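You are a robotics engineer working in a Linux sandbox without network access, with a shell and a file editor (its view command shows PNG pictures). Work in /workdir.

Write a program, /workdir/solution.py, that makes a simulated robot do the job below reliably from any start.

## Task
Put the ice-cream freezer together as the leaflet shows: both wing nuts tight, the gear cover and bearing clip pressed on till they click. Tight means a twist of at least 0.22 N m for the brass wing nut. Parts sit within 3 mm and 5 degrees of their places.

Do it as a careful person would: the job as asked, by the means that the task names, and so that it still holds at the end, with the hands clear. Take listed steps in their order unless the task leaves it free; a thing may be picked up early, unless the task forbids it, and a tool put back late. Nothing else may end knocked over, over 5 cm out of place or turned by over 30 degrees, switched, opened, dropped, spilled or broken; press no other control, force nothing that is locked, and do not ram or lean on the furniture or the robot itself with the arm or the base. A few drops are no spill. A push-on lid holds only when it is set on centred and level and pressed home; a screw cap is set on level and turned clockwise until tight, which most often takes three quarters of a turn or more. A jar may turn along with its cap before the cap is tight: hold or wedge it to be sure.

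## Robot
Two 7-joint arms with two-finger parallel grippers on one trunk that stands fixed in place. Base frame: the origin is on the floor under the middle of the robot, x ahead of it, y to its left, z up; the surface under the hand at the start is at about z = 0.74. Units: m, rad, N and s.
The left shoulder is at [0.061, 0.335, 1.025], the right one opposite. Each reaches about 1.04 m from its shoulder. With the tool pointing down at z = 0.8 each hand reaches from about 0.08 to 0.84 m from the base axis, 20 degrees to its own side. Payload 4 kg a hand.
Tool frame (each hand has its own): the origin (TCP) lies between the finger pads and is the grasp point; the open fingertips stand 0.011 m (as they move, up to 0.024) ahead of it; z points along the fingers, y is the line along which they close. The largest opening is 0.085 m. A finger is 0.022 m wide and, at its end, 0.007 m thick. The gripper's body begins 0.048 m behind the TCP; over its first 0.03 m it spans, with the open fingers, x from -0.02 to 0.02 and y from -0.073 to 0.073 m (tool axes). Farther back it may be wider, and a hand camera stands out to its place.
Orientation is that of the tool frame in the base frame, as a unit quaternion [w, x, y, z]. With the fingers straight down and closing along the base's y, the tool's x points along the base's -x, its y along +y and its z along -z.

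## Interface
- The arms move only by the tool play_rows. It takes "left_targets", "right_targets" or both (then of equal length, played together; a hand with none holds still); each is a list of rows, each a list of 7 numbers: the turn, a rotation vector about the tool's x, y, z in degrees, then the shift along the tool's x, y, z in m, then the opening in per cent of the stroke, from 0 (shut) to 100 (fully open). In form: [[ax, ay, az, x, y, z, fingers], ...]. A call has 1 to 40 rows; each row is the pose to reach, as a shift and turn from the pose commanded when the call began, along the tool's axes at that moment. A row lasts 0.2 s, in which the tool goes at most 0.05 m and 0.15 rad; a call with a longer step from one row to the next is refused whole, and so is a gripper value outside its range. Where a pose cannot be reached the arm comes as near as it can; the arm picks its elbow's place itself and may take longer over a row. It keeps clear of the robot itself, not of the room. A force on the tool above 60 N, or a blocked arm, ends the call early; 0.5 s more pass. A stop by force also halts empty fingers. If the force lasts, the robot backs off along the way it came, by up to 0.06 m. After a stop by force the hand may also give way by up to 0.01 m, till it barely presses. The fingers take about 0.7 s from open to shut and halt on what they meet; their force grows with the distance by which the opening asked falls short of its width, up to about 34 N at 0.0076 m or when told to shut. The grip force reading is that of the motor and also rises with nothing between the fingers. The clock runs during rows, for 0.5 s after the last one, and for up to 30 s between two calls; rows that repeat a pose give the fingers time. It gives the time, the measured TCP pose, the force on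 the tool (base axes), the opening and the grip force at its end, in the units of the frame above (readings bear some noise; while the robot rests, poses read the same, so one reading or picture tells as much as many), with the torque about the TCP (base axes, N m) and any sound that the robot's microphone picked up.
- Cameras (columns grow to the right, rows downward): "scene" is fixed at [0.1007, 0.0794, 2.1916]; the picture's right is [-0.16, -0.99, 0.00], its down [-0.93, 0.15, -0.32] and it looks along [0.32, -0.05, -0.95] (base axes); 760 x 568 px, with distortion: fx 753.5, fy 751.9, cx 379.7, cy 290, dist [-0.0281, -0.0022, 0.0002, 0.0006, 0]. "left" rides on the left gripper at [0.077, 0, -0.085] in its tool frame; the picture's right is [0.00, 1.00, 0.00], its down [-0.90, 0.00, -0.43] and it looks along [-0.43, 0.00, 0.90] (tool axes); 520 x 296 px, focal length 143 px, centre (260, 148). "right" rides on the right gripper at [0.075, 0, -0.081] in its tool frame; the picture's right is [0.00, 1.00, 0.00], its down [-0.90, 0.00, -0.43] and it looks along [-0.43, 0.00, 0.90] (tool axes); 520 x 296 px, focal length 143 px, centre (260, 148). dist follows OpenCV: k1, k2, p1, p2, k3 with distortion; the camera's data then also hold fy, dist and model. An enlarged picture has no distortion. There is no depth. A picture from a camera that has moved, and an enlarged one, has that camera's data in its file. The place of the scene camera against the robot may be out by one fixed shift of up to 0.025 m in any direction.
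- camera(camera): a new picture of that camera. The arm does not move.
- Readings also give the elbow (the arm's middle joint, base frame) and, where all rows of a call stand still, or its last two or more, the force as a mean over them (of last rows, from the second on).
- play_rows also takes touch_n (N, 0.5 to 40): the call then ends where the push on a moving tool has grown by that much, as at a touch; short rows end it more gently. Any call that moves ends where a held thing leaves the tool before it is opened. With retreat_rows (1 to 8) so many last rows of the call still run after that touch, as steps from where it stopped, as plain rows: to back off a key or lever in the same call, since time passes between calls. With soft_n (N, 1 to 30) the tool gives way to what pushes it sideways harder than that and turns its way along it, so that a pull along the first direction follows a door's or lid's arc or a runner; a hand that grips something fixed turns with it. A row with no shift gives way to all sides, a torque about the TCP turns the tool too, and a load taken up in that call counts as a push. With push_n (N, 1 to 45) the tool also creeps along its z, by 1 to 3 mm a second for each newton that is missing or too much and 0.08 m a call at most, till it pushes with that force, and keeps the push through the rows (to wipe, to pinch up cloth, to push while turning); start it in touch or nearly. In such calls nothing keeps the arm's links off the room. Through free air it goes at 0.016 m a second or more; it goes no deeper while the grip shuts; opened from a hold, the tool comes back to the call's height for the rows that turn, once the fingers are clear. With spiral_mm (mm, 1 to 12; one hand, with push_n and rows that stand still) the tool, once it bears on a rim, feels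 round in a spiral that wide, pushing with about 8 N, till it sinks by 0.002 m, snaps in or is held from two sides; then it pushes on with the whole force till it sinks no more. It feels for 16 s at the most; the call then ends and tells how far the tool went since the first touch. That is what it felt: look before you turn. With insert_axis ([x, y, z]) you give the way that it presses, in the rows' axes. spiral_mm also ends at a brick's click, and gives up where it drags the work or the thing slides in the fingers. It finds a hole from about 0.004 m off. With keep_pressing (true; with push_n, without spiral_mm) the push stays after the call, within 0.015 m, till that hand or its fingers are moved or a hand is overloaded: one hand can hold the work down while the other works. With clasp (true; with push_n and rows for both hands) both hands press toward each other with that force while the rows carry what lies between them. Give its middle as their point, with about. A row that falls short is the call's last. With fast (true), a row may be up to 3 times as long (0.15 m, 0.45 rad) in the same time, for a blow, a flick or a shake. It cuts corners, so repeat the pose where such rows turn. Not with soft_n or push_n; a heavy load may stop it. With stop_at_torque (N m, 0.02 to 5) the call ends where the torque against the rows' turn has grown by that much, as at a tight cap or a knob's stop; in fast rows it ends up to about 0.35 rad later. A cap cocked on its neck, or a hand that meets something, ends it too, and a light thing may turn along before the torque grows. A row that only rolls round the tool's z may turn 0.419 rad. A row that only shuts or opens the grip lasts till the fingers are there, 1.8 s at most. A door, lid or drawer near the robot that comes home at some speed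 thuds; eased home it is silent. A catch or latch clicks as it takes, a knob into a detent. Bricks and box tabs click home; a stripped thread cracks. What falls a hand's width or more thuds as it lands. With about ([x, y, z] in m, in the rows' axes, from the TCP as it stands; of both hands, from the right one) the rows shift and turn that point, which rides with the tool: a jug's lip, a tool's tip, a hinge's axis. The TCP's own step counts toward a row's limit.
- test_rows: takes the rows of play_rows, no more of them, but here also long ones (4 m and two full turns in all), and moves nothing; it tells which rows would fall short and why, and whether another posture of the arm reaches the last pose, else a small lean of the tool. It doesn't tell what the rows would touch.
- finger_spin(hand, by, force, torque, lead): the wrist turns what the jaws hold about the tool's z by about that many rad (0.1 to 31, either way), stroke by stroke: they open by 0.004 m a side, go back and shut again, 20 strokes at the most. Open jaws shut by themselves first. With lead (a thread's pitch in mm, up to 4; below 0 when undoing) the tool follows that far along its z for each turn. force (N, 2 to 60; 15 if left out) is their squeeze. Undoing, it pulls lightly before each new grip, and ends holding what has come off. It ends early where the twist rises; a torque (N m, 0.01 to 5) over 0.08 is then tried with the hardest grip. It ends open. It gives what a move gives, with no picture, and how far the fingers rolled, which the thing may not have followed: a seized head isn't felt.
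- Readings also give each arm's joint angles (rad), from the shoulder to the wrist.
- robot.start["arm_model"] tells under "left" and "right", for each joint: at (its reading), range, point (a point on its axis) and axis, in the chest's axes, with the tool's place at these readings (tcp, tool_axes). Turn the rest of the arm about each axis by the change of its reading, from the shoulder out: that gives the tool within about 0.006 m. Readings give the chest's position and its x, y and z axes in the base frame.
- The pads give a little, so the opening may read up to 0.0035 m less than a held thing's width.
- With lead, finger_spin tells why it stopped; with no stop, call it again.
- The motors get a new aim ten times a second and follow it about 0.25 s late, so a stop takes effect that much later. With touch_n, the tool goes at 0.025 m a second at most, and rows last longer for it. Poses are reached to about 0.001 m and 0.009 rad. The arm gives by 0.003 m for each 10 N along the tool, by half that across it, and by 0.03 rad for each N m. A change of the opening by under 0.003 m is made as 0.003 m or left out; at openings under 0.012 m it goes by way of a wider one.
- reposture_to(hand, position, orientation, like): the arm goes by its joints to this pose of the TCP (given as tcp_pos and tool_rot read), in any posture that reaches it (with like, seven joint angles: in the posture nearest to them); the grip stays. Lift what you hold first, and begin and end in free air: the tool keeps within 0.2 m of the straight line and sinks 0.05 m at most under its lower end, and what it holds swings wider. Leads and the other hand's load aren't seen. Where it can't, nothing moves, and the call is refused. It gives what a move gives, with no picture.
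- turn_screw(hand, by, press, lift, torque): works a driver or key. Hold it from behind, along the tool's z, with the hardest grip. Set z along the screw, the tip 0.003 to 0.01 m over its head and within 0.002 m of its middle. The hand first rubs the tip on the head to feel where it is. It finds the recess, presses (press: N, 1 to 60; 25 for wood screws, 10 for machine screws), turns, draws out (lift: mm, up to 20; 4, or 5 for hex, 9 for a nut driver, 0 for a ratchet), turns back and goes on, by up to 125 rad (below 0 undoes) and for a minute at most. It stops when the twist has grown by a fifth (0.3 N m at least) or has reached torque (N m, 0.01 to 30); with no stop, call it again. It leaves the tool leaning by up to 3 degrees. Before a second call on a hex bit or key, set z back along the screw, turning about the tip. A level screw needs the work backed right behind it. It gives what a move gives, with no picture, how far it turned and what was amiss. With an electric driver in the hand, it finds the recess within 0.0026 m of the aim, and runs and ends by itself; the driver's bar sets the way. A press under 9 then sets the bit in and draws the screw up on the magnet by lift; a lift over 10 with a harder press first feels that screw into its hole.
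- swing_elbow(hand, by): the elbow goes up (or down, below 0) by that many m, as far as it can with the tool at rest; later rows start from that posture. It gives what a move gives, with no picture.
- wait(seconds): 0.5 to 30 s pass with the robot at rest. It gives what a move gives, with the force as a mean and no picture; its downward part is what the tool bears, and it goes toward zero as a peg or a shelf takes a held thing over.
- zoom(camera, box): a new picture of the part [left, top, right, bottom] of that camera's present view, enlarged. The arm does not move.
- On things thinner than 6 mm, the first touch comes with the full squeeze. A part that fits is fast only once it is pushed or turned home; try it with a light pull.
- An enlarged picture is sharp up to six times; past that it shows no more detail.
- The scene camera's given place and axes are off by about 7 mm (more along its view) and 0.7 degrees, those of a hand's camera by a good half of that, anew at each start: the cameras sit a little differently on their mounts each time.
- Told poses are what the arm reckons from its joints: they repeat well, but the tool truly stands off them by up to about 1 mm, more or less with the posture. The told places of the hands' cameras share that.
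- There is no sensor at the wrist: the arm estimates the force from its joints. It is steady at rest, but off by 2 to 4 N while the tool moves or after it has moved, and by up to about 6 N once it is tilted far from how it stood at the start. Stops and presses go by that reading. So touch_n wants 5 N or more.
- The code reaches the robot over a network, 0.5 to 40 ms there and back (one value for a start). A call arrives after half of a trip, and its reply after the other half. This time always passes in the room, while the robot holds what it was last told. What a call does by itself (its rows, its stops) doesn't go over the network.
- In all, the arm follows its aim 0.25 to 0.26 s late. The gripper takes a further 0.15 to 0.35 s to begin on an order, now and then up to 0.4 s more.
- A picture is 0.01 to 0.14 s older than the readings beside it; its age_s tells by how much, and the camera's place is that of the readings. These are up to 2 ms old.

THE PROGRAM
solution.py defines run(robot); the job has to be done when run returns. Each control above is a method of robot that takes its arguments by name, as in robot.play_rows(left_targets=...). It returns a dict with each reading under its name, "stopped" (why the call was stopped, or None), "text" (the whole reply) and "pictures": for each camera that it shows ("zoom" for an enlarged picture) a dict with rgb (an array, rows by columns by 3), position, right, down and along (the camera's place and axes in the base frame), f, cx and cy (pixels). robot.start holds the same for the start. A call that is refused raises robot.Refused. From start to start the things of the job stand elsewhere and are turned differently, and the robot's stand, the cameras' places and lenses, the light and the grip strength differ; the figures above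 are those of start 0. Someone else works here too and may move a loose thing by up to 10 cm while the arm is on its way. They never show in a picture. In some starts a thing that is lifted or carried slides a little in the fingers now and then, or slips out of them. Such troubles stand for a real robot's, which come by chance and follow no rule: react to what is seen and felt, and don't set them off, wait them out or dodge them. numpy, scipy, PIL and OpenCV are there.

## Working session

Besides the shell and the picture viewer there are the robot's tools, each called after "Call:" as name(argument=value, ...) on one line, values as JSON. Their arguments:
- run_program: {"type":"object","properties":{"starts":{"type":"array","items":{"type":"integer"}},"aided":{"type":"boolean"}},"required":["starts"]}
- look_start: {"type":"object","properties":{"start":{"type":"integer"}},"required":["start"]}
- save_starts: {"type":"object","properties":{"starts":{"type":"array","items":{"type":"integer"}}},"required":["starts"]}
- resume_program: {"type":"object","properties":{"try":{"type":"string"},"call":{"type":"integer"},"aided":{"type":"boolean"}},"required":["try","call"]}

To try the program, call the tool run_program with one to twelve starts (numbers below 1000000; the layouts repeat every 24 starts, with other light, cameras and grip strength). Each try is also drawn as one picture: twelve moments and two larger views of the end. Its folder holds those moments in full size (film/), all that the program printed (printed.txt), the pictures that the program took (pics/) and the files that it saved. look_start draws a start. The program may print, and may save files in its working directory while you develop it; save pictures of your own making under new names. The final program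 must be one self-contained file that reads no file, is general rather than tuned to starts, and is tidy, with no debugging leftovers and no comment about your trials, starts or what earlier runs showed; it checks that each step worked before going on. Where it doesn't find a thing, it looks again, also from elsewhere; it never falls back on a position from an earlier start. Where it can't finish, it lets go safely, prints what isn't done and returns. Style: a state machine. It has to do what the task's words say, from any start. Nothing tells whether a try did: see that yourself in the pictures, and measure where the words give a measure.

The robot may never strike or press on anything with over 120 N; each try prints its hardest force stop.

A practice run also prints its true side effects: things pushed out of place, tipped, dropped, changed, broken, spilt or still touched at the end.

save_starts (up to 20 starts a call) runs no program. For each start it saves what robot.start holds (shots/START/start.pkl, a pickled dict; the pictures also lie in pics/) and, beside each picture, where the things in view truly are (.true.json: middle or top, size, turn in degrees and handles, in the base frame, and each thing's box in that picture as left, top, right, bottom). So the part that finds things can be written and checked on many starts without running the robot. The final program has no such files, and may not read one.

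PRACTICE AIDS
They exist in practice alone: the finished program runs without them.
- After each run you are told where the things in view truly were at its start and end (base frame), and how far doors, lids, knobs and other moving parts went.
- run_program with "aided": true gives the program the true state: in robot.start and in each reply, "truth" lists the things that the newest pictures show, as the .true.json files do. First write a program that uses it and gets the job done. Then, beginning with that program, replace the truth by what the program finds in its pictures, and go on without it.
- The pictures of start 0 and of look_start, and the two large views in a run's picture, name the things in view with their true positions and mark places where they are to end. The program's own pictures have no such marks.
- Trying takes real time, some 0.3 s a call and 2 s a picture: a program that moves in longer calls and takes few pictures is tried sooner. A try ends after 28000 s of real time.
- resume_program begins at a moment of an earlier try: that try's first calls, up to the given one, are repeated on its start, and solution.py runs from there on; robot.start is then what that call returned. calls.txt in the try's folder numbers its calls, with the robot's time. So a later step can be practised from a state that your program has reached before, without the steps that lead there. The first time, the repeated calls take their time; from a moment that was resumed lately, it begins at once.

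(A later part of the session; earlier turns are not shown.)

```bash
cd /workdir && python3 dev/lg.py 023_start115 112 245 "" 190 | grep -v "LOCATE\|FIT.* \(stand\|tub\) " | cut -c1-175 | awk 'NR<=125'
```

```text
112 l 23r  (704.5 425.2 890.9 89.5 3.9 0.1) e(-1.4 1.3 -0.4) F(0 -0 0) Tz0.13 w22.7 J83,-67,1251  
113 FIT#45 scraper [40] share 0.81 d(-1.1 0.5 0 0 0 0.5) (705.3 421.0 850.5 89.7 4.0 0) 
114 l 2r  (705.5 422.7 885.6 89.5 3.9 0.1) e(0.2 -0.1 0.2) F(-0) Tz0.22 w22.7 J82,-68,1249  
115 FIT#46 scraper [41] share 0.80 d(-0.2 -0.1 0 0 0 -0.2) (705.4 420.8 850.6 89.5 4.0 0) 
115 == grasp scraper
116 l 4r t (704.9 421.8 868.9 89.4 4.4 -0.3) e(-0.5 -0.8 -0.5) F(1 0 -1) Tz0.12 w22.7 J79,-67,1248  
117 l 3r t (705.7 423.6 862.2 90.0 3.9 0.2) e(0.3 1.0 0.8) F(0 0 -0) Tz0.10 w22.7 J79,-67,1243  
118 l 2r  (705.7 423.6 862.2 90.0 3.9 0.2) e(0 0 0) F(0 0 -0) Tz0.10 w14.4 J79,-67,1243  
119 FIT#47 scraper [42] share 0.77 d(-0.1 -0.1 0 0 0 -0.5) (705.6 420.7 850.6 89.1 4.0 -0.1) 
119 == lift scraper
120 l 3r  (705.3 422.8 869.2 90.0 0.1 -0.1) e(-0.4 0 -0.2) F(0 0 -1) Tz0.03 w14.4 J78,-69,1248  
121 l 4r  (706.6 422.4 887.7 89.8 -0.4 0.2) e(0.9 -0.4 0.3) F(0 1 0) Tz0.02 w14.4 J81,-70,1250  
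121 == aim scraper
122 l 40r  (565.5 136.1 1052.8 -80.2 -0.3 0.2) e(-0.6 0.4 0.2) F(0 -0 0) Tz0.12 w14.4 J87,59,1380  
123 l 6r  (559.2 122.3 1052.9 -88.2 0.1 0.2) e(-0.3 0.1 -0.4) F(1 1 0) Tz0.10 w14.4 J87,65,1380  
125 l 2r  (576.2 137.9 1039.0 -88.2 -0.2 -0.1) e(0.2 0 0.7) F(-0 1 0) Tz0.15 w14.4 J86,68,1372  
126 FIT#50 dasher [44] share 0.79 d(-0.2 0.1 0 0 0 0.1) (581.3 64.7 756.0 90.9) 
126 == insert scraper
127 l 7r  (581.3 40.6 1000.8 -88.2 -0.2 0.3) e(-0.3 -0.6 0.3) F(1 -1 1) Tz0.15 w14.4 J85,59,1337  
128 FIT#51 scraper [45] share 0.76 d(0 0 0 0 -0.3 0) (581.4 42.7 989.0 -89.2 -0.4 0.2) 
128 FIT#52 scraper [45] share 0.77 d(0.8 0 1.1 0.1 -1.2 -0.1) (581.4 41.8 990.1 -89.3 -1.2 0.3) 
128 held scraper (0 0 0 0)  cpu 0.6
129 l 2r  (581.3 41.8 993.7 -88.2 0 0.3) e(-0.3 0.6 -0.8) F(1 -1 0) Tz0.19 w14.4 J84,59,1337  
130 l 1r t (582.9 40.6 991.5 -88.1 0 -0.2) e(1.3 -0.6 0) F(-0 -0 -0) Tz0.19 w14.4 J84,59,1333  
131 l 3r t (580.2 41.8 987.1 -88.2 -0.5 0.2) e(-1.4 0.6 0.6) F(0) Tz0.18 w14.4 J82,59,1338  
132 l 6r t (581.9 41.2 978.1 -88.2 0 0.2) e(0.3 0 -0.4) F(-0 -1 1) Tz0.25 w14.4 J81,59,1335  
133 l 4r t (581.7 41.3 961.0 -87.7 0 0.2) e(0.1 0.1 -0.5) F(-1 -1 0) Tz0.21 w14.4 J78,58,1332  
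134 l 2r t (581.7 41.4 957.1 -88.2 0 0.2) e(0.1 0.2 0.6) F(-0 -1 0) Tz0.20 w14.4 J78,58,1332  
135 l 6r t (581.9 40.9 954.3 -88.2 0 0.2) e(0.3 -0.3 5.8) F(-0 -0 1) Tz0.16 w14.4 J78,58,1331 TOUCH
137 l 2r  (581.6 40.9 954.2 -88.2 -0.2 0.5) e(0.1 0 2.9) F(-1 -0 5) Tz0.17 w14.4 J77,58,1333  
138 l 2r  (582.2 41.0 954.1 -88.2 -0.4 0.2) e(0.8 0.2 2.9) F(-1 -0 9) Tz0.12 w14.4 J77,59,1331  
139 l 2r  (582.0 40.7 954.0 -88.2 -0.4 0.4) e(0 -0.2 2.9) F(-1 0 13) Tz0.11 w14.4 J77,58,1332  
140 l 3r {push_n: 10, spiral_mm: 4} (581.7 40.8 952.8 -88.7 -0.2 0.6) e(-0.3 0.1 -1.2) F(1 1 8) Tz0.18 w14.4 J76,58,1332  {went: [-0.0002, -0.0001, -0.0013]}
140 SUNK scraper False 75.3 off (0.1 -0.4)
141 l 8r  (581.6 41.2 993.8 -88.2 -0.2 0.2) e(-0.1 0.4 -5.3) F(1 -1 -0) Tz-0.01 w14.4 J84,58,1336  
141 == aim scraper
142 l 7r  (558.8 123.0 1053.1 -87.8 -0.2 0.2) e(-0.5 0.4 -0.2) F(1 -0 1) Tz0.02 w14.4 J87,64,1380  
144 l 2r  (576.8 137.6 1037.8 -88.2 -0.2 0.1) e(0.7 -0.1 -0.5) F(1 -0 0) Tz0.17 w14.4 J85,67,1372  
145 FIT#55 dasher [47] share 0.80 d(-1.2 0.1 0 0 0 0.1) (581.5 63.4 756.0 91.3) 
145 == insert scraper
146 l 7r  (582.0 40.3 1000.7 -87.6 -0.2 0.1) e(0.1 0.3 0.2) F(0 -1 -2) Tz0.15 w14.4 J85,57,1336  
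147 FIT#56 scraper [48] share 0.59 d(0.1 0 -0.3 0 -0.2 0) (582.1 42.3 988.6 -88.5 -0.4 0) 
147 FIT#57 scraper [48] share 0.73 d(3.2 0 -2.8 0.1 5.7 0.6) (582.1 39.1 986.1 -87.9 5.5 0) 
147 SLIDE scraper (0.1 -3.2 -2.8 0.1 5.7 0.6)  cpu 0.5
148 l 3r  (581.7 44.1 997.8 -88.7 -5.5 0.3) e(-0.2 -0.5 0.6) F(1 -1 -2) Tz0.13 w14.4 J79,61,1348  
149 l 1r t (581.4 45.1 994.5 -88.1 -5.9 0.1) e(-0.5 0.5 0.3) F(1 -0 -1) Tz0.11 w14.4 J78,61,1349  
150 l 3r t (582.4 44.7 987.6 -88.4 -5.8 -0.3) e(0.5 0.1 -1.6) F(0 0 2) Tz0.17 w14.4 J78,61,1346  
151 l 5r t (581.6 44.8 981.5 -88.4 -5.8 0) e(-0.3 0.2 0.3) F(1 -0 1) Tz0.13 w14.4 J77,61,1346  
152 l 4r t (581.5 44.5 964.4 -88.5 -5.9 0.2) e(-0.4 -0.1 0.2) F(0 -1 2) Tz0.34 w14.4 J74,61,1344  
153 l 3r t (582.1 44.5 958.9 -88.0 -5.8 -0.2) e(0.2 -0.1 -0.3) F(0 -1 2) Tz0.17 w14.4 J73,61,1342  
154 l 6r t (581.9 44.7 951.7 -88.5 -5.9 -0.2) e(0 0.1 0.5) F(-1 -1 2) Tz0.24 w14.4 J72,62,1341  
155 l 10r t (581.8 44.9 905.8 -88.2 -5.8 0.4) e(-0.1 0.3 -0.4) F(0 1 0) Tz0.16 w14.4 J65,62,1332  
156 l 2r t (582.0 44.6 901.5 -88.1 -5.3 -0.1) e(0.1 0 0.3) F(1 0 1) Tz0.19 w14.4 J65,62,1328  
157 l 6r t (581.8 44.6 892.9 -88.5 -5.9 -0.2) e(-0.1 0 -0.3) F(2 -0 1) Tz0.21 w14.4 J64,63,1327  
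158 l 1r t (582.2 44.6 889.0 -88.5 -5.9 -0.2) e(0.3 0 -0.2) F(1 0 1) Tz0.28 w14.4 J63,63,1325  
159 l 2r t (581.8 44.7 883.8 -88.0 -5.8 -0.1) e(-0.1 0.1 -0.4) F(1 -0 1) Tz0.28 w14.4 J62,62,1324  
160 l 6r t (582.1 44.5 883.7 -88.1 -5.9 0.1) e(0.2 -0.1 7.5) F(1 -0 1) Tz0.11 w14.4 J62,62,1324 TOUCH
161 l 2r  (582.2 44.3 883.6 -88.5 -5.9 0.2) e(-0.1 -0.2 2.9) F(-0 1 5) Tz0.09 w14.4 J62,63,1324  
162 l 2r  (582.3 44.4 883.6 -88.6 -6.0 0.2) e(0.1 0 3.0) F(-1 0 10) Tz0.11 w14.4 J62,63,1324  
163 l 2r  (582.6 44.0 883.6 -88.7 -5.8 0.6) e(0.6 -0.5 3.0) F(-1 1 13) Tz0.09 w14.4 J61,62,1325  
163 SUNK scraper False 3.4 off (0.7 -0.6)
164 l 19r  (581.8 44.2 996.8 -89.2 -5.8 0.6) e(-0.5 1.1 -9.3) F(0 -0 -1) Tz0.04 w14.4 J78,62,1350  
164 == aim scraper
165 l 7r  (560.2 128.3 1056.4 -88.1 -5.6 0.1) e(0.3 -1.1 0.4) F(-0 -1 0) Tz0.16 w14.4 J84,67,1387  
167 l 2r  (577.0 127.9 1040.9 -88.8 -5.7 0.1) e(0.3 -0.3 -0.1) F(0) Tz0.00 w14.4 J83,69,1376  
168 FIT#60 dasher [50] share 0.80 d(1.2 0 0 0 0 0.3) (581.8 64.4 756.0 91.3) 
168 == insert scraper
169 l 6r  (581.6 46.0 1003.6 -88.1 -5.8 0) e(-0.6 0.4 0.4) F(-0 -0 -1) Tz0.12 w14.4 J80,61,1350  
170 FIT#61 scraper [51] share 0.74 d(0 0 -0.1 -0.1) (581.7 43.4 989.1 -88.4 0 -0.1) 
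170 FIT#62 scraper [51] share 0.75 d(-0.6 -0.1 -1.2 -0.2) (581.6 44.1 987.9 -88.4 0.1 -0.2) 
170 held scraper (0 0 0 0)  cpu 0.5
171 l 2r  (583.0 46.1 997.1 -88.1 -5.8 0) e(0.8 0.5 -0.1) F(-1 -1 -1) Tz0.18 w14.4 J79,61,1348  
172 l 1r t (581.8 44.9 993.9 -88.5 -5.8 0) e(-0.4 -0.7 -0.3) F(0 -1 -1) Tz0.29 w14.4 J79,62,1348  
173 l 2r t (581.8 46.2 989.0 -88.1 -5.8 0) e(-0.4 0.6 -0.2) F(0 -1 -1) Tz0.27 w14.4 J78,61,1348  
174 l 6r t (582.6 45.1 981.1 -88.5 -5.8 0) e(0.4 -0.5 -0.1) F(0 -0 -1) Tz0.21 w14.4 J77,62,1346  
175 l 4r t (582.2 45.2 964.2 -88.1 -5.8 0) e(0 -0.4 0) F(0 -0 -1) Tz0.17 w14.4 J74,61,1344  
176 l 3r t (581.9 45.5 959.3 -88.6 -5.8 0) e(-0.3 -0.1 0.1) F(-0 -0 -1) Tz0.13 w14.4 J73,62,1343  
177 l 6r t (582.6 45.8 957.7 -88.1 -5.8 0) e(0.4 0.2 6.5) F(-1 -0 -0) Tz0.17 w14.4 J73,61,1343 TOUCH
179 l 2r  (582.9 45.9 957.6 -88.5 -6.0 -0.1) e(0.7 0.1 2.9) F(-1 -0 4) Tz0.13 w14.4 J73,62,1342  
180 l 2r  (582.8 45.8 957.5 -88.5 -6.1 0) e(0.1 0 2.9) F(-1 0 7) Tz0.13 w14.4 J73,62,1342  
181 l 2r  (581.9 45.6 948.2 -88.5 -5.9 -0.3) e(-0.6 -0.2 -6.3) F(0 0 -1) Tz0.11 w14.4 J72,62,1340  
182 l 9r t (582.0 45.4 905.7 -88.5 -5.9 -0.3) e(0 0 0) F(-0) Tz0.23 w14.4 J66,62,1330  
183 l 2r t (582.5 46.1 901.7 -88.2 -5.8 0.1) e(0.3 0.5 0.5) F(1 0 -0) Tz0.07 w14.4 J64,62,1330  
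184 l 6r t (581.9 45.6 893.1 -88.2 -5.9 0) e(-0.3 0 -0.1) F(1 0 -0) Tz0.27 w14.4 J63,62,1327  
185 l 1r t (582.5 45.2 888.2 -88.2 -5.9 0) e(0.3 -0.4 -1.0) F(1 -0 0) Tz0.15 w14.4 J63,62,1325  
186 l 2r t (581.6 45.6 884.5 -88.2 -5.4 0) e(-0.6 0 0.3) F(2 -1 0) Tz0.08 w14.4 J63,62,1324  
187 l 6r t (582.0 45.7 883.6 -88.3 -5.6 0.2) e(-0.2 0.1 7.4) F(1 -0 0) Tz0.08 w14.4 J62,62,1324 TOUCH
188 l 2r  (582.2 45.6 883.6 -88.3 -5.6 0.2) e(0 0 3.0) F(-0 0 4) Tz0.05 w14.4 J62,62,1324  
189 l 2r  (582.5 45.3 883.6 -88.3 -5.7 0.2) e(0.3 -0.3 3.0) F(-1 1 9) Tz0.08 w14.4 J62,62,1324  
190 l 2r  (582.7 45.0 883.7 -88.3 -5.8 0.4) e(0.5 -0.5 3.1) F(-2 1 12) Tz0.10 w14.4 J62,62,1324  
190 SUNK scraper False 3.5 off (0.5 -0.6)
190 !! Trouble: the scraper does not go in
190 == recover scraper
190 == put_back scraper
191 l 40r  (702.0 402.7 1039.7 81.6 -1.6 0.3) e(2.0 0.3 -10.6) F(-0 -1 0) Tz0.12 w14.4 J105,-69,1269  
192 l 11r  (706.4 419.0 935.4 89.9 -2.2 -0.7) e(0.9 -0.3 20.3) F(-4 -2 26) Tz0.17 w14.4 J84,-73,1270  
192 !! Trouble: the left arm could not reach its goal
192 == recover scraper
193 l 12r  (706.5 420.5 1072.6 90.2 -2.5 -4.9) e(0.1 1.5 -19.6) F(2 0 -2) Tz0.00 w14.4 J102,-76,1291  
194 l reposture_to {position: [0.4, 0.45, 1.08], orientation: [0, 1.0, 0, 0], like: [-0.33, 0.15, 0, 1.55, 0, 1.4, 0.33]} (400.0 449.7 1080.1 0.2 0.1 -0.1)  F(1 -1 1) Tz0.27 w
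194 == put_back scraper
195 l 26r  (706.4 418.6 934.6 89.9 -2.4 -0.7) e(0.9 -0.7 19.5) F(-5 1 24) Tz0.31 w14.4 J83,-78,1277  
195 !! Trouble: the left arm could not reach its goal
195 == recover scraper
196 l 12r  (707.1 419.9 1072.6 90.1 -2.3 -4.8) e(0.7 1.3 -19.5) F(-1 -0 0) Tz0.04 w14.4 J102,-79,1292  
197 l reposture_to {position: [0.4, 0.45, 1.08], orientation: [0, 1.0, 0, 0], like: [-0.33, 0.15, 0, 1.55, 0, 1.4, 0.33]} (399.9 449.7 1079.6 0 -0.1 0.2)  F(0 -1 -1) Tz0.13 w1
197 == put_back scraper
198 l 26r  (706.3 418.7 934.0 89.7 -1.9 -0.5) e(0.8 -0.6 18.9) F(-4 -1 24) Tz0.20 w14.4 J83,-78,1276  
198 !! Trouble: the left arm could not reach its goal
198 == recover scraper
199 l 12r  (707.0 419.7 1073.7 89.9 -2.0 -5.2) e(0.7 1.0 -18.5) F(-0 -1 -2) Tz0.09 w14.4 J101,-79,1296  
200 l reposture_to {position: [0.4, 0.45, 1.08], orientation: [0, 1.0, 0, 0], like: [-0.33, 0.15, 0, 1.55, 0, 1.4, 0.33]} (399.8 449.7 1079.7 0.2 -0.1 0)  F(1) Tz0.12 w14.4 J8
200 == put_back scraper
201 l 26r  (519.5 437.7 1065.0 35.2 -0.7 0.2) e(-186.0 18.4 149.9) F(-0 -0 -1) Tz0.14 w0 J82,-21,1415 the held thing left the tool{heard: thud
201 !! Trouble: the scraper has slipped out of the fingers
201 == recover scraper
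202 l 2r  (519.9 437.5 1064.9 35.2 -0.7 0) e(120.1 -12.2 -14.8) F(-1 -0 0) Tz0.08 w22.7 J82,-21,1415  
203 l reposture_to {position: [0.4, 0.45, 1.08], orientation: [0, 1.0, 0, 0], like: [-0.33, 0.15, 0, 1.55, 0, 1.4, 0.33]} (399.9 450.1 1079.8 -0.1)  F(2 -0 -0) Tz0.15 w22.7 J8
203 == survey scraper
204 l 5r  (487.1 386.5 1100.0 0 -0.1 0) e(0.5 -0.2 0) F(-0 0 -1) Tz0.09 w84.8 J86,7,1429  
206 l 12r  (777.6 387.4 1100.1 0 -19.9 -0.2) e(-0.4 0.7 0.1) F(0 -1 0) Tz0.07 w84.8 J86,5,1307  
208 l 8r  (779.2 206.7 1098.7 0 -20.4 0.2) e(0.3 0.1 -1.3) F(0 -0 1) Tz0.05 w84.8 J88,-11,1293  
210 l 8r  (802.2 16.1 1101.1 3.3 -33.4 -7.0) e(0.3 -0.3 1.1) F(0 -1 2) Tz-0.02 w84.8 J72,-27,1279  
212 l 8r  (638.6 -33.2 1099.6 -0.1 -19.9 0) e(0.6 0.1 -0.4) F(0 -0 2) Tz0.03 w84.8 J85,-36,1332  
214 l 7r  (486.4 26.9 1100.7 -0.1) e(-0.2 0.2 0.7) F(-0 -1 0) Tz0.16 w84.8 J94,-35,1390  
```

```bash
cd /workdir && python3 dev/lg.py 023_start97 150 225 "" 190 | grep -v "LOCATE\|FIT.* \(stand\|tub\) \|==" | cut -c1-150 | sed 's/ Tz[-0-9.]* / /; s/ J[-0-9,]* *//' | awk 'NR<=100' | grep -v " l [0-9]*r t .*F([-0-9 ]*) w[0-9.]*$"
```

```text
150 l 3r  (730.1 333.3 868.9 -73.7 -0.1 0.5) e(-0.4 0.3 -0.2) F(1 1 3) w14.4
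151 l 4r  (731.2 333.2 886.7 -73.7 0.5 0.2) e(0.7 0.2 -0.4) F(-0 1 -2) w14.4
152 l 18r  (585.0 93.4 1054.4 -89.4 0.1 0.1) e(0.1 -0.7 1.3) F(0 -0 1) w14.4
154 l 2r  (602.3 109.4 1037.0 -89.4 0.1 0.1) e(0.4 1.1 -1.1) F(0 0 1) w14.4
155 FIT#68 dasher [58] share 0.64 d(0.2 -0.2 0 0 0 -0.2) (602.0 29.7 756.0 90.3) 
156 l 8r  (601.7 6.2 1001.6 -89.4 0 0.2) e(-0.3 -0.8 1.3) F(0 0 1) w14.4
157 FIT#69 scraper [59] share 0.65 d(0 0 0 0 -0.1 0) (601.8 7.5 990.0 -89.5 -0.3 0) 
157 FIT#70 scraper [59] share 0.70 d(2.2 -0.1 2.5 0 -5.4 0.2) (601.7 5.2 992.5 -89.3 -5.6 -0.1) 
157 held scraper (0 0 0 0)  cpu 0.5
158 l 2r  (602.4 7.1 993.5 -89.8 0.1 0.2) e(0.4 0.1 -0.8) F(-1 0 2) w14.4
163 l 2r  (602.5 7.0 979.3 -89.8 -0.4 0.6) e(0.6 0 2.3) F(-3 0 10) w14.4
164 l 3r {push_n: 10, spiral_mm: 4} (601.3 7.3 957.5 -89.4 -1.5 2.1) e(-1.2 0.3 -21.8) F(0 -0 3) w14.4it sank and bears again, or 
165 SUNK scraper False 81.3 off (-0.3 -1.9)
166 l 7r  (601.5 5.4 991.3 -89.8 0.1 -0.2) e(-0.2 0.3 -3.0) F(-0) w14.4
167 l 7r  (585.0 94.2 1053.2 -89.5 0.2 0.4) e(-0.4 0.5 0.1) F(-0 -2 1) w14.4
169 l 2r  (601.5 108.6 1037.8 -89.5 0.1 0.1) e(-0.5 0.1 -0.3) F(-0 -1 2) w14.4
170 FIT#73 dasher [61] share 0.69 d(3.3 1.0 0 0 0 1.2) (600.7 33.0 756.0 91.4) 
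171 l 7r  (601.3 9.7 1000.7 -88.4 0.3 0.5) e(0.1 -0.6 0.4) F(-2 1 -1) w14.4
172 FIT#74 scraper [62] share 0.38 d(0 0 0 0 -0.1 0) (601.4 11.0 989.1 -88.5 0.1 0.3) 
172 FIT#75 scraper [62] share 0.64 d(1.5 -0.1 -0.5 0 -26.3 -0.1) (601.4 9.5 988.6 -88.8 -26.1 0.4) 
172 SLIDE scraper (-0.1 -1.5 -0.5 0 -26.3 -0.1)  cpu 0.5
173 l 7r  (601.9 6.3 993.3 -85.5 21.5 7.4) e(0.5 -0.1 -0.3) F(-0 1 2) w14.4
174 l 2r t (600.6 7.9 992.2 -86.6 23.7 4.5) e(-0.8 1.5 1.6) F(0) w14.4{left hand out of reach, approached as far as the arm can:
175 l 1r t (599.9 8.0 991.5 -86.8 24.0 4.1) e(-1.5 1.6 0.9) F(-0 -0 -0) w14.4{left hand out of reach, approached as far as the a
176 l 3r t (599.3 9.2 989.5 -87.0 24.3 3.7) e(-2.1 2.8 3.9) F(-1) w14.4{left hand out of reach, approached as far as the arm can
178 l 2r  (599.1 9.1 986.1 -87.0 24.4 3.5) e(0 -0.2 -0.3) F(-1 -2 2) w14.4
179 l 2r  (598.5 8.4 983.4 -87.0 24.4 3.6) e(-0.5 -0.3 0.3) F(2 -2 2) w14.4
180 l 2r  (599.3 8.0 980.1 -87.0 24.4 3.5) e(0.3 0 -0.3) F(1 1 3) w14.4
181 l 2r  (599.3 8.2 977.5 -87.0 24.3 3.7) e(-0.3 0.1 0.4) F(-2 -1 2) w14.4
184 l 2r  (599.6 8.2 961.9 -87.0 24.3 3.7) e(0.1 0.2 0.2) F(-1 2 3) w14.4
185 l 2r  (599.9 8.3 958.4 -87.0 24.3 3.7) e(0.4 -0.2 -0.5) F(0 1 2) w14.4
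186 l 2r  (600.2 8.4 955.6 -87.0 24.3 3.7) e(0.1 -0.1 0.2) F(-0 -1 1) w14.4
187 l 2r  (599.9 8.1 952.0 -87.0 24.3 3.7) e(-0.4 0.1 -0.6) F(-1 1 1) w14.4
188 l 2r  (600.2 8.1 949.6 -87.0 24.3 3.7) e(0.4 -0.1 0.6) F(0 -0 2) w14.4
189 l 2r  (600.2 8.2 948.8 -86.9 24.2 3.7) e(-0.2 0.3 2.2) F(-0 1 7) w14.4
190 l 9r t (600.5 7.8 948.9 -87.1 24.2 3.7) e(-2.8 1.4 39.9) F(-2 -1 2) w14.4TOUCH
191 l 2r  (600.4 7.7 948.8 -87.0 24.2 3.8) e(0.2 0.1 2.9) F(-2 -1 6) w14.4
192 l 2r  (600.1 7.4 948.6 -87.0 24.2 4.0) e(0.1 -0.1 2.8) F(-2 2 9) w14.4
193 l 2r  (599.8 7.6 948.5 -86.8 24.1 4.3) e(0.2 -0.2 2.9) F(-2 1 12) w14.4
194 l 3r {push_n: 10, spiral_mm: 4} (598.4 1.8 892.1 -86.5 25.0 4.3) e(-1.4 -5.8 -56.4) F(-1 -0 3) w14.4it sank and bears again, o
194 SUNK scraper False 15.5 off (-3.0 -4.6)
195 l 17r  (598.9 2.1 993.7 -85.0 22.4 8.3) e(0.5 0.3 0.1) F(-1) w14.4
196 l 7r  (491.7 32.7 1051.9 -88.2 26.1 0.3) e(-0.9 0.3 -0.5) F(-0 -1 -1) w14.4
198 l 4r  (539.9 66.0 1037.3 -88.5 26.5 0.5) e(1.2 0.4 -0.1) F(-2) w14.4
199 FIT#78 dasher [64] share 0.73 d(-3.1 -0.4 0 0 0 -0.5) (601.4 29.9 756.0 91.0) 
200 l 7r  (601.4 3.2 998.6 -85.3 21.8 7.9) e(-0.5 -0.2 -1.0) F(-2 1 1) w14.4
201 FIT#79 scraper [65] share 0.50 d(0 0 0 0) (602.7 7.5 987.4 -88.9 -4.4 7.1) 
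201 FIT#80 scraper [65] share 0.59 d(-0.5 -0.1 1.6 0.3 -0.9 0.3) (602.4 8.2 988.9 -88.7 -5.4 7.4) 
201 SLIDE scraper (-0.3 0.7 1.5 0.3 -0.9 0.3)  cpu 0.5
202 l 4r  (602.5 3.1 992.9 -85.9 22.4 8.0) e(0.5 0.4 0.9) F(-1 2 2) w14.4
203 l 2r t (600.7 3.2 990.3 -87.2 24.3 5.0) e(-1.3 0.5 1.3) F(-1 -1 3) w14.4{left hand out of reach, approached as far as the ar
204 l 2r t (600.5 4.5 989.4 -87.4 24.7 4.6) e(-1.5 1.8 0.4) F(-2 0 4) w14.4{left hand out of reach, approached as far as the arm
205 l 3r t (598.7 5.1 988.6 -87.8 24.9 4.1) e(-3.3 2.4 4.6) F(-0 1 -0) w14.4{left hand out of reach, approached as far as the ar
206 l 2r  (599.0 5.5 985.3 -87.6 25.0 4.1) e(0.2 0.3 -0.3) F(1 -1 3) w14.4
207 l 2r  (599.7 5.3 982.2 -87.6 25.0 4.1) e(0.4 0 -0.1) F(-2 1 3) w14.4
208 l 2r  (599.6 5.0 979.8 -87.6 24.9 4.2) e(0.2 -0.3 0.6) F(-1 2 3) w14.4
209 l 2r  (598.7 5.4 976.3 -87.6 25.0 4.1) e(-0.9 0.2 -0.5) F(-0 1 3) w14.4
212 l 2r  (600.9 4.0 960.9 -87.6 25.0 4.1) e(-0.3 -0.2 0.2) F(-1 -1 2) w14.4
213 l 2r  (600.9 4.4 957.7 -87.6 25.0 4.1) e(0 0.7 -0.2) F(-0 1 2) w14.4
214 l 2r  (600.9 4.6 954.6 -87.6 25.0 4.1) e(-0.1 0.1 -0.1) F(-0 1 4) w14.4
215 l 2r  (601.0 4.2 951.5 -87.6 25.0 4.3) e(-0.1 -0.5 -0.1) F(-0 0 3) w14.4
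216 l 2r  (601.0 4.2 951.3 -87.5 24.9 4.4) e(-0.1 0.1 2.8) F(-1 -1 7) w14.4
217 l 2r  (601.2 3.7 951.2 -87.5 24.9 4.4) e(0.3 -0.1 2.9) F(-1 1 8) w14.4
218 l 2r  (600.9 3.7 951.1 -87.4 24.9 4.6) e(-0.4 -0.2 2.9) F(-1 1 12) w14.4
219 l 3r {push_n: 10, spiral_mm: 4} (602.9 8.4 941.1 -87.6 24.9 4.0) e(2.0 4.7 -10.0) F(-1) w14.4{went: [0.0022, 0.0047, -0.01]}
225 l 2r  (601.8 1.0 890.0 -89.4 27.5 0.3) e(0.2 -0.4 2.3) F(1 -0 7) w14.4
```

```bash
cd /workdir && python3 dev/lg.py 023_start117 186 250 "" 190 | grep -v "LOCATE\|FIT.* \(stand\|tub\) \|==" | cut -c1-150 | sed 's/ Tz[-0-9.]* / /; s/ J[-0-9,]* *//' | awk 'NR<=100' | grep -v " l [0-9]*r t .*F([-0-9 ]*) w[0-9.]*$"; echo; python3 dev/lg.py 023_start116 208 250 "FIT.*scraper|SUNK|SLIDE|held|TOUCH" 190 | cut -c1-150 | sed 's/ Tz[-0-9.]* / /; s/ J[-0-9,]* *//'
```

```text
186 l 4r  (687.0 455.0 886.6 92.7 0.2 0.2) e(0.3 0.8 0.2) F(-2 2 0) w14.4
187 l 40r  (622.0 162.6 1050.1 -79.6 0.3 0) e(-0.6 -1.3 -1.5) F(-1 1 1) w14.4
188 l 7r  (618.6 145.4 1052.7 -90.6 0.1 0.1) e(0.1 0.4 0.1) F(-1 1 -2) w14.4
190 l 2r  (605.4 157.8 1038.6 -90.6 0 -0.2) e(-0.3 -0.4 1.0) F(-1 2 -0) w14.4
191 FIT#93 dasher [73] share 0.80 d(-0.7 0.5 0 0 0 0.1) (601.9 76.8 756.0 89.5) 
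192 l 7r  (601.5 54.7 999.7 -91.1 0 0.2) e(-0.4 0.5 -0.1) F(-1 3 -1) w14.4
193 FIT#94 scraper [74] share 0.75 d(0 0 0 0 -0.1 0) (601.4 55.8 988.6 -90.9 -0.2 0.2) 
193 FIT#95 scraper [74] share 0.77 d(0.9 -0.1 1.2 -0.1 -0.4 0.4) (601.3 54.9 989.8 -90.5 -0.5 0.1) 
193 held scraper (0 0 0 0)  cpu 0.5
194 l 2r  (601.8 53.9 992.8 -90.6 -0.1 -0.4) e(-0.1 -0.3 -1.0) F(-1 1 -0) w14.4
199 l 2r  (602.2 54.9 979.6 -91.1 -0.2 0.3) e(0.3 0.3 2.7) F(-2 2 10) w14.4
200 l 2r  (602.1 55.2 973.2 -91.0 -0.2 0.3) e(0.3 -0.1 -3.4) F(-1 1 5) w14.4
203 l 6r t (601.7 55.2 956.6 -90.8 0.2 0.1) e(-0.2 1.0 8.8) F(-2 1 1) w14.4TOUCH
203 SUNK scraper False 79.8 off (-0.2 1.0)
204 l 7r  (602.0 54.5 993.1 -90.8 0.3 -0.5) e(0.3 -0.7 -0.7) F(-1 2 -2) w14.4
205 l 7r  (618.2 144.9 1053.2 -90.8 0.2 0.1) e(-0.5 0.4 0.6) F(-1 1 -1) w14.4
207 l 2r  (605.5 157.3 1038.0 -90.8 0.1 -0.1) e(0.3 0 0.4) F(-0 2 -1) w14.4
208 FIT#98 dasher [76] share 0.80 d(1.3 2.7 0 0 0 1.4) (599.2 77.9 756.0 90.8) 
209 l 7r  (599.1 54.8 999.2 -89.7 0 -0.2) e(-0.6 -0.5 -0.6) F(-0 2 -0) w14.4
210 FIT#99 scraper [77] share 0.51 d(0 0 0 0) (598.9 55.9 988.2 -89.4 -0.1 -0.1) 
210 FIT#100 scraper [77] share 0.73 d(-0.7 0.1 2.0 -0.3 -26.9 0.3) (599.0 56.6 990.1 -88.9 -27.0 -0.5) 
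210 SLIDE scraper (0.1 0.7 2.0 -0.3 -26.9 0.3)  cpu 0.5
211 l 7r  (600.0 50.6 989.6 -89.1 26.7 1.1) e(0.4 -0.1 -0.4) F(-0 1 0) w14.4
220 l 2r  (599.3 50.7 947.8 -89.5 26.9 0.4) e(0 -0.1 3.0) F(-1 2 9) w14.4
221 l 2r  (599.2 50.8 947.7 -89.3 26.8 0.7) e(0.1 -0.2 2.9) F(-1 2 13) w14.4
222 l 3r {push_n: 10, spiral_mm: 4} (599.5 50.9 947.0 -90.4 27.3 0.6) e(0.3 0.1 -0.7) F(-2 2 9) w14.4{went: [0.0003, 0, -0.0005
222 SUNK scraper False 74.0 off (-0.1 0.2)
223 l 8r  (598.7 50.0 989.5 -89.2 26.9 0.8) e(-0.8 -0.9 -5.7) F(-1 1 -1) w14.4
224 l 6r  (557.6 87.7 1048.5 -89.8 26.9 0.1) e(0.2 0.3 -0.3) F(-2 1 -1) w14.4
226 l 3r  (571.3 117.1 1034.4 -89.8 26.9 0.1) e(0 0.1 0.6) F(0 -0 -0) w14.4
227 FIT#103 dasher [79] share 0.75 d(-0.5 -1.2 0 0 0 -1.2) (600.6 77.7 756.0 89.6) 
228 l 6r  (600.2 50.7 995.5 -90.6 26.3 1.2) e(-0.2 0.1 -0.5) F(-2 -1 1) w14.4
229 FIT#104 scraper [80] share 0.68 d(0 0 0.1 0) (600.4 56.3 988.2 -90.6 -0.7 1.0) 
229 FIT#105 scraper [80] share 0.81 d(-2.8 0.1 1.0 -0.1 -2.0 0.1) (600.5 59.1 989.1 -90.5 -2.7 1.0) 
229 SLIDE scraper (0.1 2.8 1.0 -0.1 -2.0 0.1)  cpu 0.5
230 l 2r  (600.8 47.0 988.5 -90.2 27.9 2.0) e(0.5 -0.6 -0.2) F(-2 1 0) w14.4
241 l 2r  (600.2 47.3 881.8 -91.0 29.0 0.4) e(0.3 -0.3 -2.5) F(-1 1 0) w14.4
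245 l 6r t (600.9 47.8 874.4 -91.0 29.3 0.2) e(0.6 0.2 6.7) F(-3 3 1) w14.4TOUCH
247 l 2r  (600.0 47.9 874.4 -90.8 28.7 0.3) e(-0.2 -0.2 3.1) F(-0 4 5) w14.4
248 l 2r  (600.5 48.1 874.2 -90.7 28.6 0.4) e(0.6 -0.5 2.8) F(-2 4 10) w14.4
249 l 2r  (600.2 49.2 873.8 -90.6 28.4 0.6) e(0 0.3 2.6) F(-2 4 14) w14.4
249 SUNK scraper True 2.1 off (-0.1 1.6)
250 l 2r  (600.4 49.2 873.4 -90.8 28.7 0.3) e(-0.2 0.4 -8.9) F(-0 3 -0) w23.2

214 FIT#91 scraper [72] share 0.56 d(0 0 0.1 0 -0.1 0) (627.4 -2.0 989.4 -73.6 -0.2 0) 
214 FIT#92 scraper [72] share 0.68 d(1.4 0.1 2.6 -0.1 0.1 -1.5) (627.8 -3.4 991.9 -75.1 0 -0.1) 
214 SLIDE scraper (0.5 -1.3 2.6 -0.1 0.1 -1.5)  cpu 0.5
227 SUNK scraper False 3.3 off (0.2 -0.6)
234 FIT#96 scraper [75] share 0.65 d(0 0 0 0 -0.1 0) (625.7 -1.8 989.0 -74.9 -0.1 0.1) 
234 FIT#97 scraper [75] share 0.67 d(1.8 0 2.9 0.5 -4.5 0.4) (626.2 -3.5 991.9 -74.5 -4.4 0.6) 
234 held scraper (0 0 0 0)  cpu 0.6
```

```bash
cd /workdir && python3 dev/lg.py 023_start106 562 665 "" 190 | grep -v "LOCATE\|FIT.* \(stand\) " | cut -c1-140 | sed 's/ e([^)]*)//; s/ J[-0-9,]* */ /' | awk '/== survey/{s=1} /== choose/{s=0} !s||/FIT.*(tub|nut)/' | head -110
```

```text
562 l 1r  (579.2 168.5 935.1 -73.2 0 0.2) F(1 1 -0) Tz0.13 w27.5 
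563 l 1r  (579.3 168.6 934.8 -83.4 0 0.2) F(0 1 0) Tz0.24 w28.2 
564 l 1r  (579.3 168.6 934.8 -84.9 0 0.2) F(2 1 0) Tz0.22 w28.2 
565 l 1r  (579.3 168.6 934.8 -86.8 0 0.2) F(-0 1 0) Tz0.09 w28.2 
566 l 1r  (579.3 168.6 934.8 -88.9 0 0.2) F(-2 1 -1) Tz0.09 w28.2 
567 l 1r  (579.3 168.6 934.8 -91.1 0 0.2) F(-1 1 -1) Tz0.16 w28.2 
568 l 1r  (579.3 168.6 934.8 -93.1 0 0.2) F(0 -1 -1) Tz0.23 w28.2 
569 l 1r  (579.3 168.5 934.8 -94.9 0 0.2) F(1 -1 -2) Tz0.19 w28.2 
570 l 1r  (579.3 168.5 934.8 -97.0 0 0.2) F(2 1 -3) Tz0.09 w28.2 
571 l 1r  (579.3 168.5 934.7 -98.8 0 0.2) F(2 1 -1) Tz0.07 w28.2 
572 l 1r  (579.3 168.5 934.7 -100.9 0 0.2) F(0 3 -1) Tz0.27 w28.5 
573 l 1r  (579.3 168.5 934.7 -102.9 0 0.2) F(-0 1 0) Tz0.24 w28.5 
574 l 1r  (579.3 168.5 934.7 -104.7 0 0.2) F(-0 2 -1) Tz0.24 w28.5 
575 l 1r  (579.3 168.5 934.7 -106.7 0 0.2) F(0 2 1) Tz0.40 w28.5 
576 l 1r  (579.3 168.5 934.7 -108.8 0 0.2) F(0 0 -0) Tz0.35 w28.8 
577 l 1r  (579.3 168.5 934.7 -110.7 -0.1 0.1) F(0 1 0) Tz0.25 w28.8 
578 l 1r  (579.3 168.5 934.7 -112.6 -0.1 0.1) F(1) Tz0.26 w28.8 
579 l 1r  (579.3 168.5 934.7 -114.2 -0.1 0.1) F(1 1 0) Tz0.30 w29.1 
580 l 1r  (579.3 168.5 934.7 -116.5 -0.1 0.1) F(0 1 -0) Tz0.28 w29.1 
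581 l 1r  (579.3 168.5 934.6 -118.4 -0.1 0.1) F(-1 2 1) Tz0.37 w29.1 
582 l 1r  (579.3 168.5 934.6 -120.3 -0.1 0.1) F(-1 2 1) Tz0.49 w29.4 
583 l 1r  (579.3 168.5 934.6 -122.4 -0.1 0.1) F(2 2 0) Tz0.41 w29.4 
584 l 1r  (578.6 167.2 935.1 -125.0 -0.1 0.2) F(-0 1 -1) Tz0.21 w35.2 the held thing left the tool
585 l 1r  (579.7 162.9 936.2 -126.4 -0.4 0.6) F(1 -0 -0) Tz0.36 w26.2 the held thing left the tool
586 l 1r  (579.2 161.3 937.2 -128.7 -0.3 0.9) F(0 -2 0) Tz-0.06 w24.3 
587 l 1r  (578.9 163.9 936.1 -130.5 -0.4 0.6) F(0 1 0) Tz0.06 w28.2 
588 l 1r  (578.6 163.6 936.0 -132.5 -0.3 0.4) F(-1 1 0) Tz0.20 w28.5 
589 l 1r  (578.3 163.5 935.8 -134.5 -0.3 0.4) F(-3 1 1) Tz0.13 w29.1 
590 l 1r  (579.6 164.1 935.9 -136.5 0 0.7) F(-1 2 2) Tz-0.02 w31.7 
591 l 1r  (579.6 164.4 935.8 -138.7 -0.3 0.8) F(-0 -2 -1) Tz-0.05 w28.5 
592 l 1r  (579.3 164.3 935.8 -140.5 -0.4 0.6) F(-2 -1 -0) Tz-0.06 w28.8 
593 l 1r  (580.0 162.5 936.4 -142.7 -0.1 0.8) F(-2 -4 0) Tz0.03 w25.0 
594 l 2r  (580.3 164.8 936.1 -142.6 -0.2 0.7) F(-0) Tz-0.20 w55.7 
595 FIT#167 wing nut [135] share 0.58 d(2.2 -2.2 1.6 0 0 5.5) (581.6 171.6 900.1 94.8 0.1 0.1) 
595 !! Trouble: the wing nut is not where its stud was
595 == recover wing nut
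596 l 2r  (580.3 164.8 936.2 -142.6 -0.2 0.7) F(-0) Tz-0.18 w55.7 
597 l 7r  (579.6 164.4 1025.6 -142.6 -0.2 0.7) F(-1 2 -2) Tz-0.02 w55.7 
598 l reposture_to {position: [0.4, 0.45, 1.08], orientation: [0, 1.0, 0, 0], like: [-0.33, 0.15, 0, 1.55, 0, 1.4, 0.33]} (400.0 450.1 1080.
627 FIT#168 tub [141, 148, 147] share 0.72 d(-5.9 0 0 0 0 -3.4) (575.1 74.2 740.0 -95.2) 
627 FIT#169 tub [141, 148, 147] share 0.73 d(0 -0.9 0 0 0 42.0) (574.5 74.9 740.0 -95.2) 
627 == choose wing nut
627 == run_down wing nut
628 r 11r  (399.7 -450.0 1081.3 -0.1 0 -0.2) F(-0 1 0) Tz-0.06 w84.8 
629 l 16r  (529.5 75.6 991.3 -0.1 0 0.1) F(2 1 -0) Tz-0.03 w85.1 
630 FIT#176 tub [150] share 0.76 d(-0.6 -0.1 0 0) (575.1 74.8 740.0 -95.2) 
630 FIT#177 tub [150] share 0.75 d(0.1 -1.0 0 0 0 21.2) (574.2 75.2 740.0 -95.0) 
631 l 7r  (583.5 174.2 956.7 -0.1 0 0.1) F(-0 2 -1) Tz-0.10 w56.3 
632 FIT#178 wing nut [151] share 0.87 d(-0.2 0.8 0.7 0 0 13.0) (582.8 173.4 899.2 99.2 0.1 0.1) 
632 NUT turn 0 lag 0 screwed 2203
632 == tighten wing nut
633 l 4r  (583.4 172.8 956.6 84.3 0.2 -0.3) F(0 1 1) Tz0.00 w56.3 
634 l 8r t (582.8 173.9 934.9 84.2 -0.1 0.2) F(-0 0 -1) Tz0.19 w56.3 
635 l 2r  (582.8 173.9 934.9 84.2 -0.1 0.2) F(-0 0 -1) Tz0.21 w28.5 
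636 l 1r  (583.4 174.2 935.6 74.3 -0.1 0.3) F(0 0 1) Tz-0.03 w28.5 
637 l 1r  (582.9 173.8 935.3 64.4 -0.1 0.4) F(1 2 -0) Tz0.13 w28.5 
638 l 1r  (583.4 174.5 935.0 54.4 -0.3 0.5) F(1 1 -0) Tz-0.13 w28.5 
639 l 1r  (583.4 174.3 934.9 52.6 -0.1 0.5) F(1 1 0) Tz-0.02 w28.8 
640 l 1r  (582.7 173.7 935.0 50.6 0 0.3) F(1 1 -1) Tz0.13 w29.4 
641 l 1r  (583.0 174.2 935.0 48.2 0 0.4) F(0 1 -1) Tz0.14 w29.4 
642 l 1r  (583.5 174.4 935.0 46.3 -0.1 0.3) F(1 1 -2) Tz0.12 w29.4 
643 l 1r  (584.0 174.3 935.5 45.8 0.1 0) F(6 1 -1) Tz0.88 w25.6 
644 l 2r  (583.8 174.2 935.2 45.6) F(1 2 -1) Tz-0.11 w56.0 
645 FIT#179 wing nut [152] share 0.86 d(-0.6 -0.5 -0.6 0 0 -6.5) (583.3 172.9 898.6 89.6 0.1 0.1) 
645 NUT turn 3 lag -7 screwed 2213
646 l 2r  (583.8 174.2 935.1 45.6) F(1 2 -1) Tz-0.10 w56.0 
647 l 4r  (582.6 174.7 965.2 44.3) F(1 2 -2) Tz-0.02 w56.0 
648 l 2r  (583.4 173.9 965.0 45.3) F(0 1 -1) Tz0.03 w56.0 
648 == tick_off wing nut
648 == choose crown gear
649 l 5r  (584.0 173.8 1025.7 45.5 -0.1 0.5) F(1 1 -1) Tz0.10 w56.0 
650 l reposture_to {position: [0.4, 0.45, 1.08], orientation: [0, 1.0, 0, 0], like: [-0.33, 0.15, 0, 1.55, 0, 1.4, 0.33]} (399.9 449.8 1079.
650 PLAN left  crown gear cost 1.7 (552.8 -96.7 774.4 -58.7) -> (576.7 73.2 933.4 -50.2) cpu 0.2
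650 == approach crown gear
651 l 29r  (551.8 -96.3 804.5 -58.8 -0.3 -0.1) F(0 -1 0) Tz0.08 w25.9 
652 FIT#180 crown gear [153] share 0.83 d(-0.2 1.3 0 0 0 -2.6) (552.8 -95.4 740.0 -16.3) 
653 l 2r  (552.9 -95.8 798.7 -61.3 0.3 0.1) F(2 0 -1) Tz-0.02 w25.9 
654 FIT#181 crown gear [154] share 0.82 d(-0.1 -0.1 0 0 0 0.4) (552.7 -95.5 740.0 -15.9) 
654 == grasp crown gear
655 l 4r t (552.3 -95.1 782.1 -60.8 0.3 0.1) F(0 2 -0) Tz0.12 w25.9 
656 l 3r t (553.1 -95.8 774.5 -60.8 -0.1 0.2) F(2 2 1) Tz0.09 w25.9 
657 l 2r  (553.1 -96.0 774.8 -60.9 -0.3 -0.1) F(2 2 -0) Tz0.07 w17.9 
658 FIT#182 crown gear [155] share 0.79 d(-0.1 0.2 0 0) (552.7 -95.3 740.0 -15.9) 
658 == lift crown gear
659 l 3r  (553.3 -96.7 781.1 -60.9 -0.3 -0.1) F(-0 1 -2) Tz0.09 w17.9 
660 l 4r  (552.8 -95.3 800.5 -60.9 -0.3 -0.1) F(1 1 -2) Tz-0.09 w17.9 
660 == aim crown gear
661 l 16r  (527.8 103.1 1000.1 -50.4 -0.1 -0.2) F(0 1 -0) Tz0.11 w17.9 
662 FIT#183 tub [156] share 0.77 d(0.1 -0.8 0 0) (574.3 74.8 740.0 -95.0) 
662 FIT#184 tub [156] share 0.78 d(-0.4 -0.6 0 0 0 20.2) (574.0 75.4 740.0 -95.7) 
663 l 3r  (529.0 131.6 985.9 -49.9 -0.6 -0.2) F(2 0 -2) Tz0.07 w17.9 
664 FIT#185 dasher [157] share 0.88 d(0.6 1.0 0 0 0 -0.3) (575.0 73.9 756.0 83.7) 
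664 == insert crown gear
665 l 5r  (575.5 73.1 968.4 -51.1 -0.3 0) F(-0 2 -2) Tz0.04 w17.9 
```

```bash
cd /workdir && cat dev/nutsum.py | head -30; python3 dev/nutsum.py 023 2>&1 | cut -c1-200 | head -50
```

```text
"""nutsum.py RUN : torque steps of tighten and the tub's true motion during nut work"""
import sys,re,glob,pickle,numpy as np
for d in sorted(glob.glob(f'/workdir/runs/{sys.argv[1]}_start*')):
    print('---',d.split('/')[-1])
    st='';row=[];
    for l in open(d+'/log.txt'):
        m=re.match(r'\[\s*(\d+)\s+([\d.]+)\]\s*(.*)',l)
        if not m: continue
        t=m[3]
        if t.startswith('=='):
            if row: print(' '.join(row))
            st=t.split()[1]; row=[m[1]+' T:'] if st=='tighten' else []
        elif st=='tighten':
            z=re.search(r'Tz(\S+) w(\S+)',t)
            if z: row.append(f"{float(z[1])*100:.0f}"+('' if 26<float(z[2])<34 else 'o'))
    D=pickle.load(open(d+'/dev.pkl','rb')); last=None; out=[]
    for v in D['views']:
        for t in v['truth']:
            if 'tub' in t['name']:
                x=np.r_[np.array(t['centre'][:2])*1000,t['yaw']]
                if last is not None and np.abs(x-last).max()>1.5 and v['state'] in('run_down','tighten','check'): out.append(f"{v['call']}{v['state'][0]}{(x-last).round().astype(int).tolist()}")
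                if last is None or np.abs(x-last).max()>1.5: last=x
    print('   tub:',' '.join(out))
--- 023_start106
432 T: 1o 1o 0 3 12 5 9 7 8 16 15 26 27 30o 13 11 28 4 19 54 -3o -3o -3o
557 T: 15o 20o 20 4 13 24 22 9 9 16 23 19 9 7 27 24 24 40 35 25 26 30 28 37 49 41 21o 36 -6o 6 20 13 -2 -5 -6 3o -20o
632 T: 0o 19o 21 -3 13 -13 -2 13 14 12 88o -11o -10o -2o 3o
   tub: 
--- 023_start107
455 T: -15o -13o -11 -13 -8 -5 -5 -11 -4 -8 6 7 10 -1 6 0 12 36 47 1o -3o -1o
585 T: -21o -21o -20 -29 -16 -22 -22 -27 -10 -13 -15 -12 -7 -13 -10 -5 -7 -8 -30 -15 6 -4 -29o 27 -16o -18o -36o
   tub: 
--- 023_start108
480 T: -9o -6o 1 -9 -6 -10 -6 -4 -1 0 5 10 5 6 12 18 16 13o 10 14 7 10 7 -3 10 50o -5o -5o -16o
617 T: -15o -18o -14 -13 -12 -16 -14 -20 -17 -16 -20 -2 -14 -11 0 -2 8o 17o 9 37 3o 3o -7o
   tub: 
--- 023_start112
452 T: -1o -5o -5 -3 6 19 5 0 5 1 5 6 2 3 5 22 40 24 29 26 30 55 10o 11o -16o
584 T: -1o -2o -1 2 -1 -7 1 5 6 9 9o 5 6 7 9 12 17 25 28 25 34 39 41 44 56 2o 1o 3o
   tub: 
--- 023_start114
473 T: -6o -12o -13 3 -11 6 0 1 2 6 7 -1 3 7 7 15 14 11 20 22 26 -19o 2 -13o -11 -1 32 50 -9o -9o -13o
606 T: -3o 0o 1 7 23 20 21 19 17 14 18 15 19 21 19 27 22 22 25 27 30 35 38 34 38 43 69 6o 6o -13o
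   tub: 
--- 023_start115
573 T: 7o 1o -1 -17 -2 -16 -5 -4 0 2 -5 -14 -11 12 7 12 14 21 33 32 6 18 4 51o 1o 0o -17o
702 T: -2o 3o 0 4 4 11 11 18 11 5 11 7 2 22 17 20 19 28 18 29 42 31 42 43 49 59 9o 11o 2o
   tub: 
--- 023_start116
527 T: -12o -18o -17 -19 -5 -10 -11 -9 -7 -9 -13 -18 -20 -19 -12 -10 -6 -1 -13 -7 -3 3 8 13 15 30o -26 -22 56o -19o -19o -22o
661 T: 12o 5o 8 5 7 12 5 15 20 24 19 20 17 17 31 23 29 18o 16 31 42 43 45 56 64 8o 8o 13o
   tub: 
--- 023_start117
542 T: -6o -1o 2 10 3 8 14 20 7 16 17 19 12 18 31 22 29 33 25 40 34 40 46 53 5o 9 18 63o 11o 11o 4o
675 T: -3o -12o -2 -4 2 -6 7 -2 -8 -11 -4 15 5 -8 -22 -14 14o 28o 21o 18o 30o 35o 52 -2o -2o -6o
   tub: 
--- 023_start118
506 T: 18o 2o 6 21 21 21 25 15 9 17 15 5 4 10 6 15 14 18 20 26 32 31 5 16 15 53 9 6 6 15 79o 12o 12o 13o
647 T: -10o -12o -12 -3 -2 3 7 -6 5 6 3 12 13 20 22 23 20 20 29 30 -10o -17 -2 54o 2o 3o -11o
   tub: 
--- 023_start119
461 T: -11o -15o -14 -9 5 -4 -2 -9 9 5 -4 1 -3 4 13 4 9 15 23 24 32o -3 -15 -6 0 47o -11o -11o -14o
597 T: 15o 0o 0 4 -11 16 0 0 1 3 1 2 14 8 2 18 5 12 18 28 40 17 30 21 30 44 52 -6o -5o -1o
   tub: 
--- 023_start97
572 T: 11o 14o 15 2 23 22 28 30 27 26 28 31 31 28 35 44 40 41 45 39 35 37 11 16 20 33 72o 7o 7o -3o
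709 T: 11o 15o 15 8 1 18 19 26 33 32 29 26 26 19 20 20 25 31 31 32 34 51 21 65 13o 13o 20o
   tub: 
--- 023_start99
433 T: 7o 10o 11 8 4 15 8 11 7 23 21 18 19 10 18 21 27 10 19 46 40 46 55 11o 11o 12o
561 T: 30o 16o 16 7 19 15 22 21 24 21 16 28 25 39 23 29 30 46 24 15 47 53 45 53 61 84 20o 17o 12o
   tub: 
```

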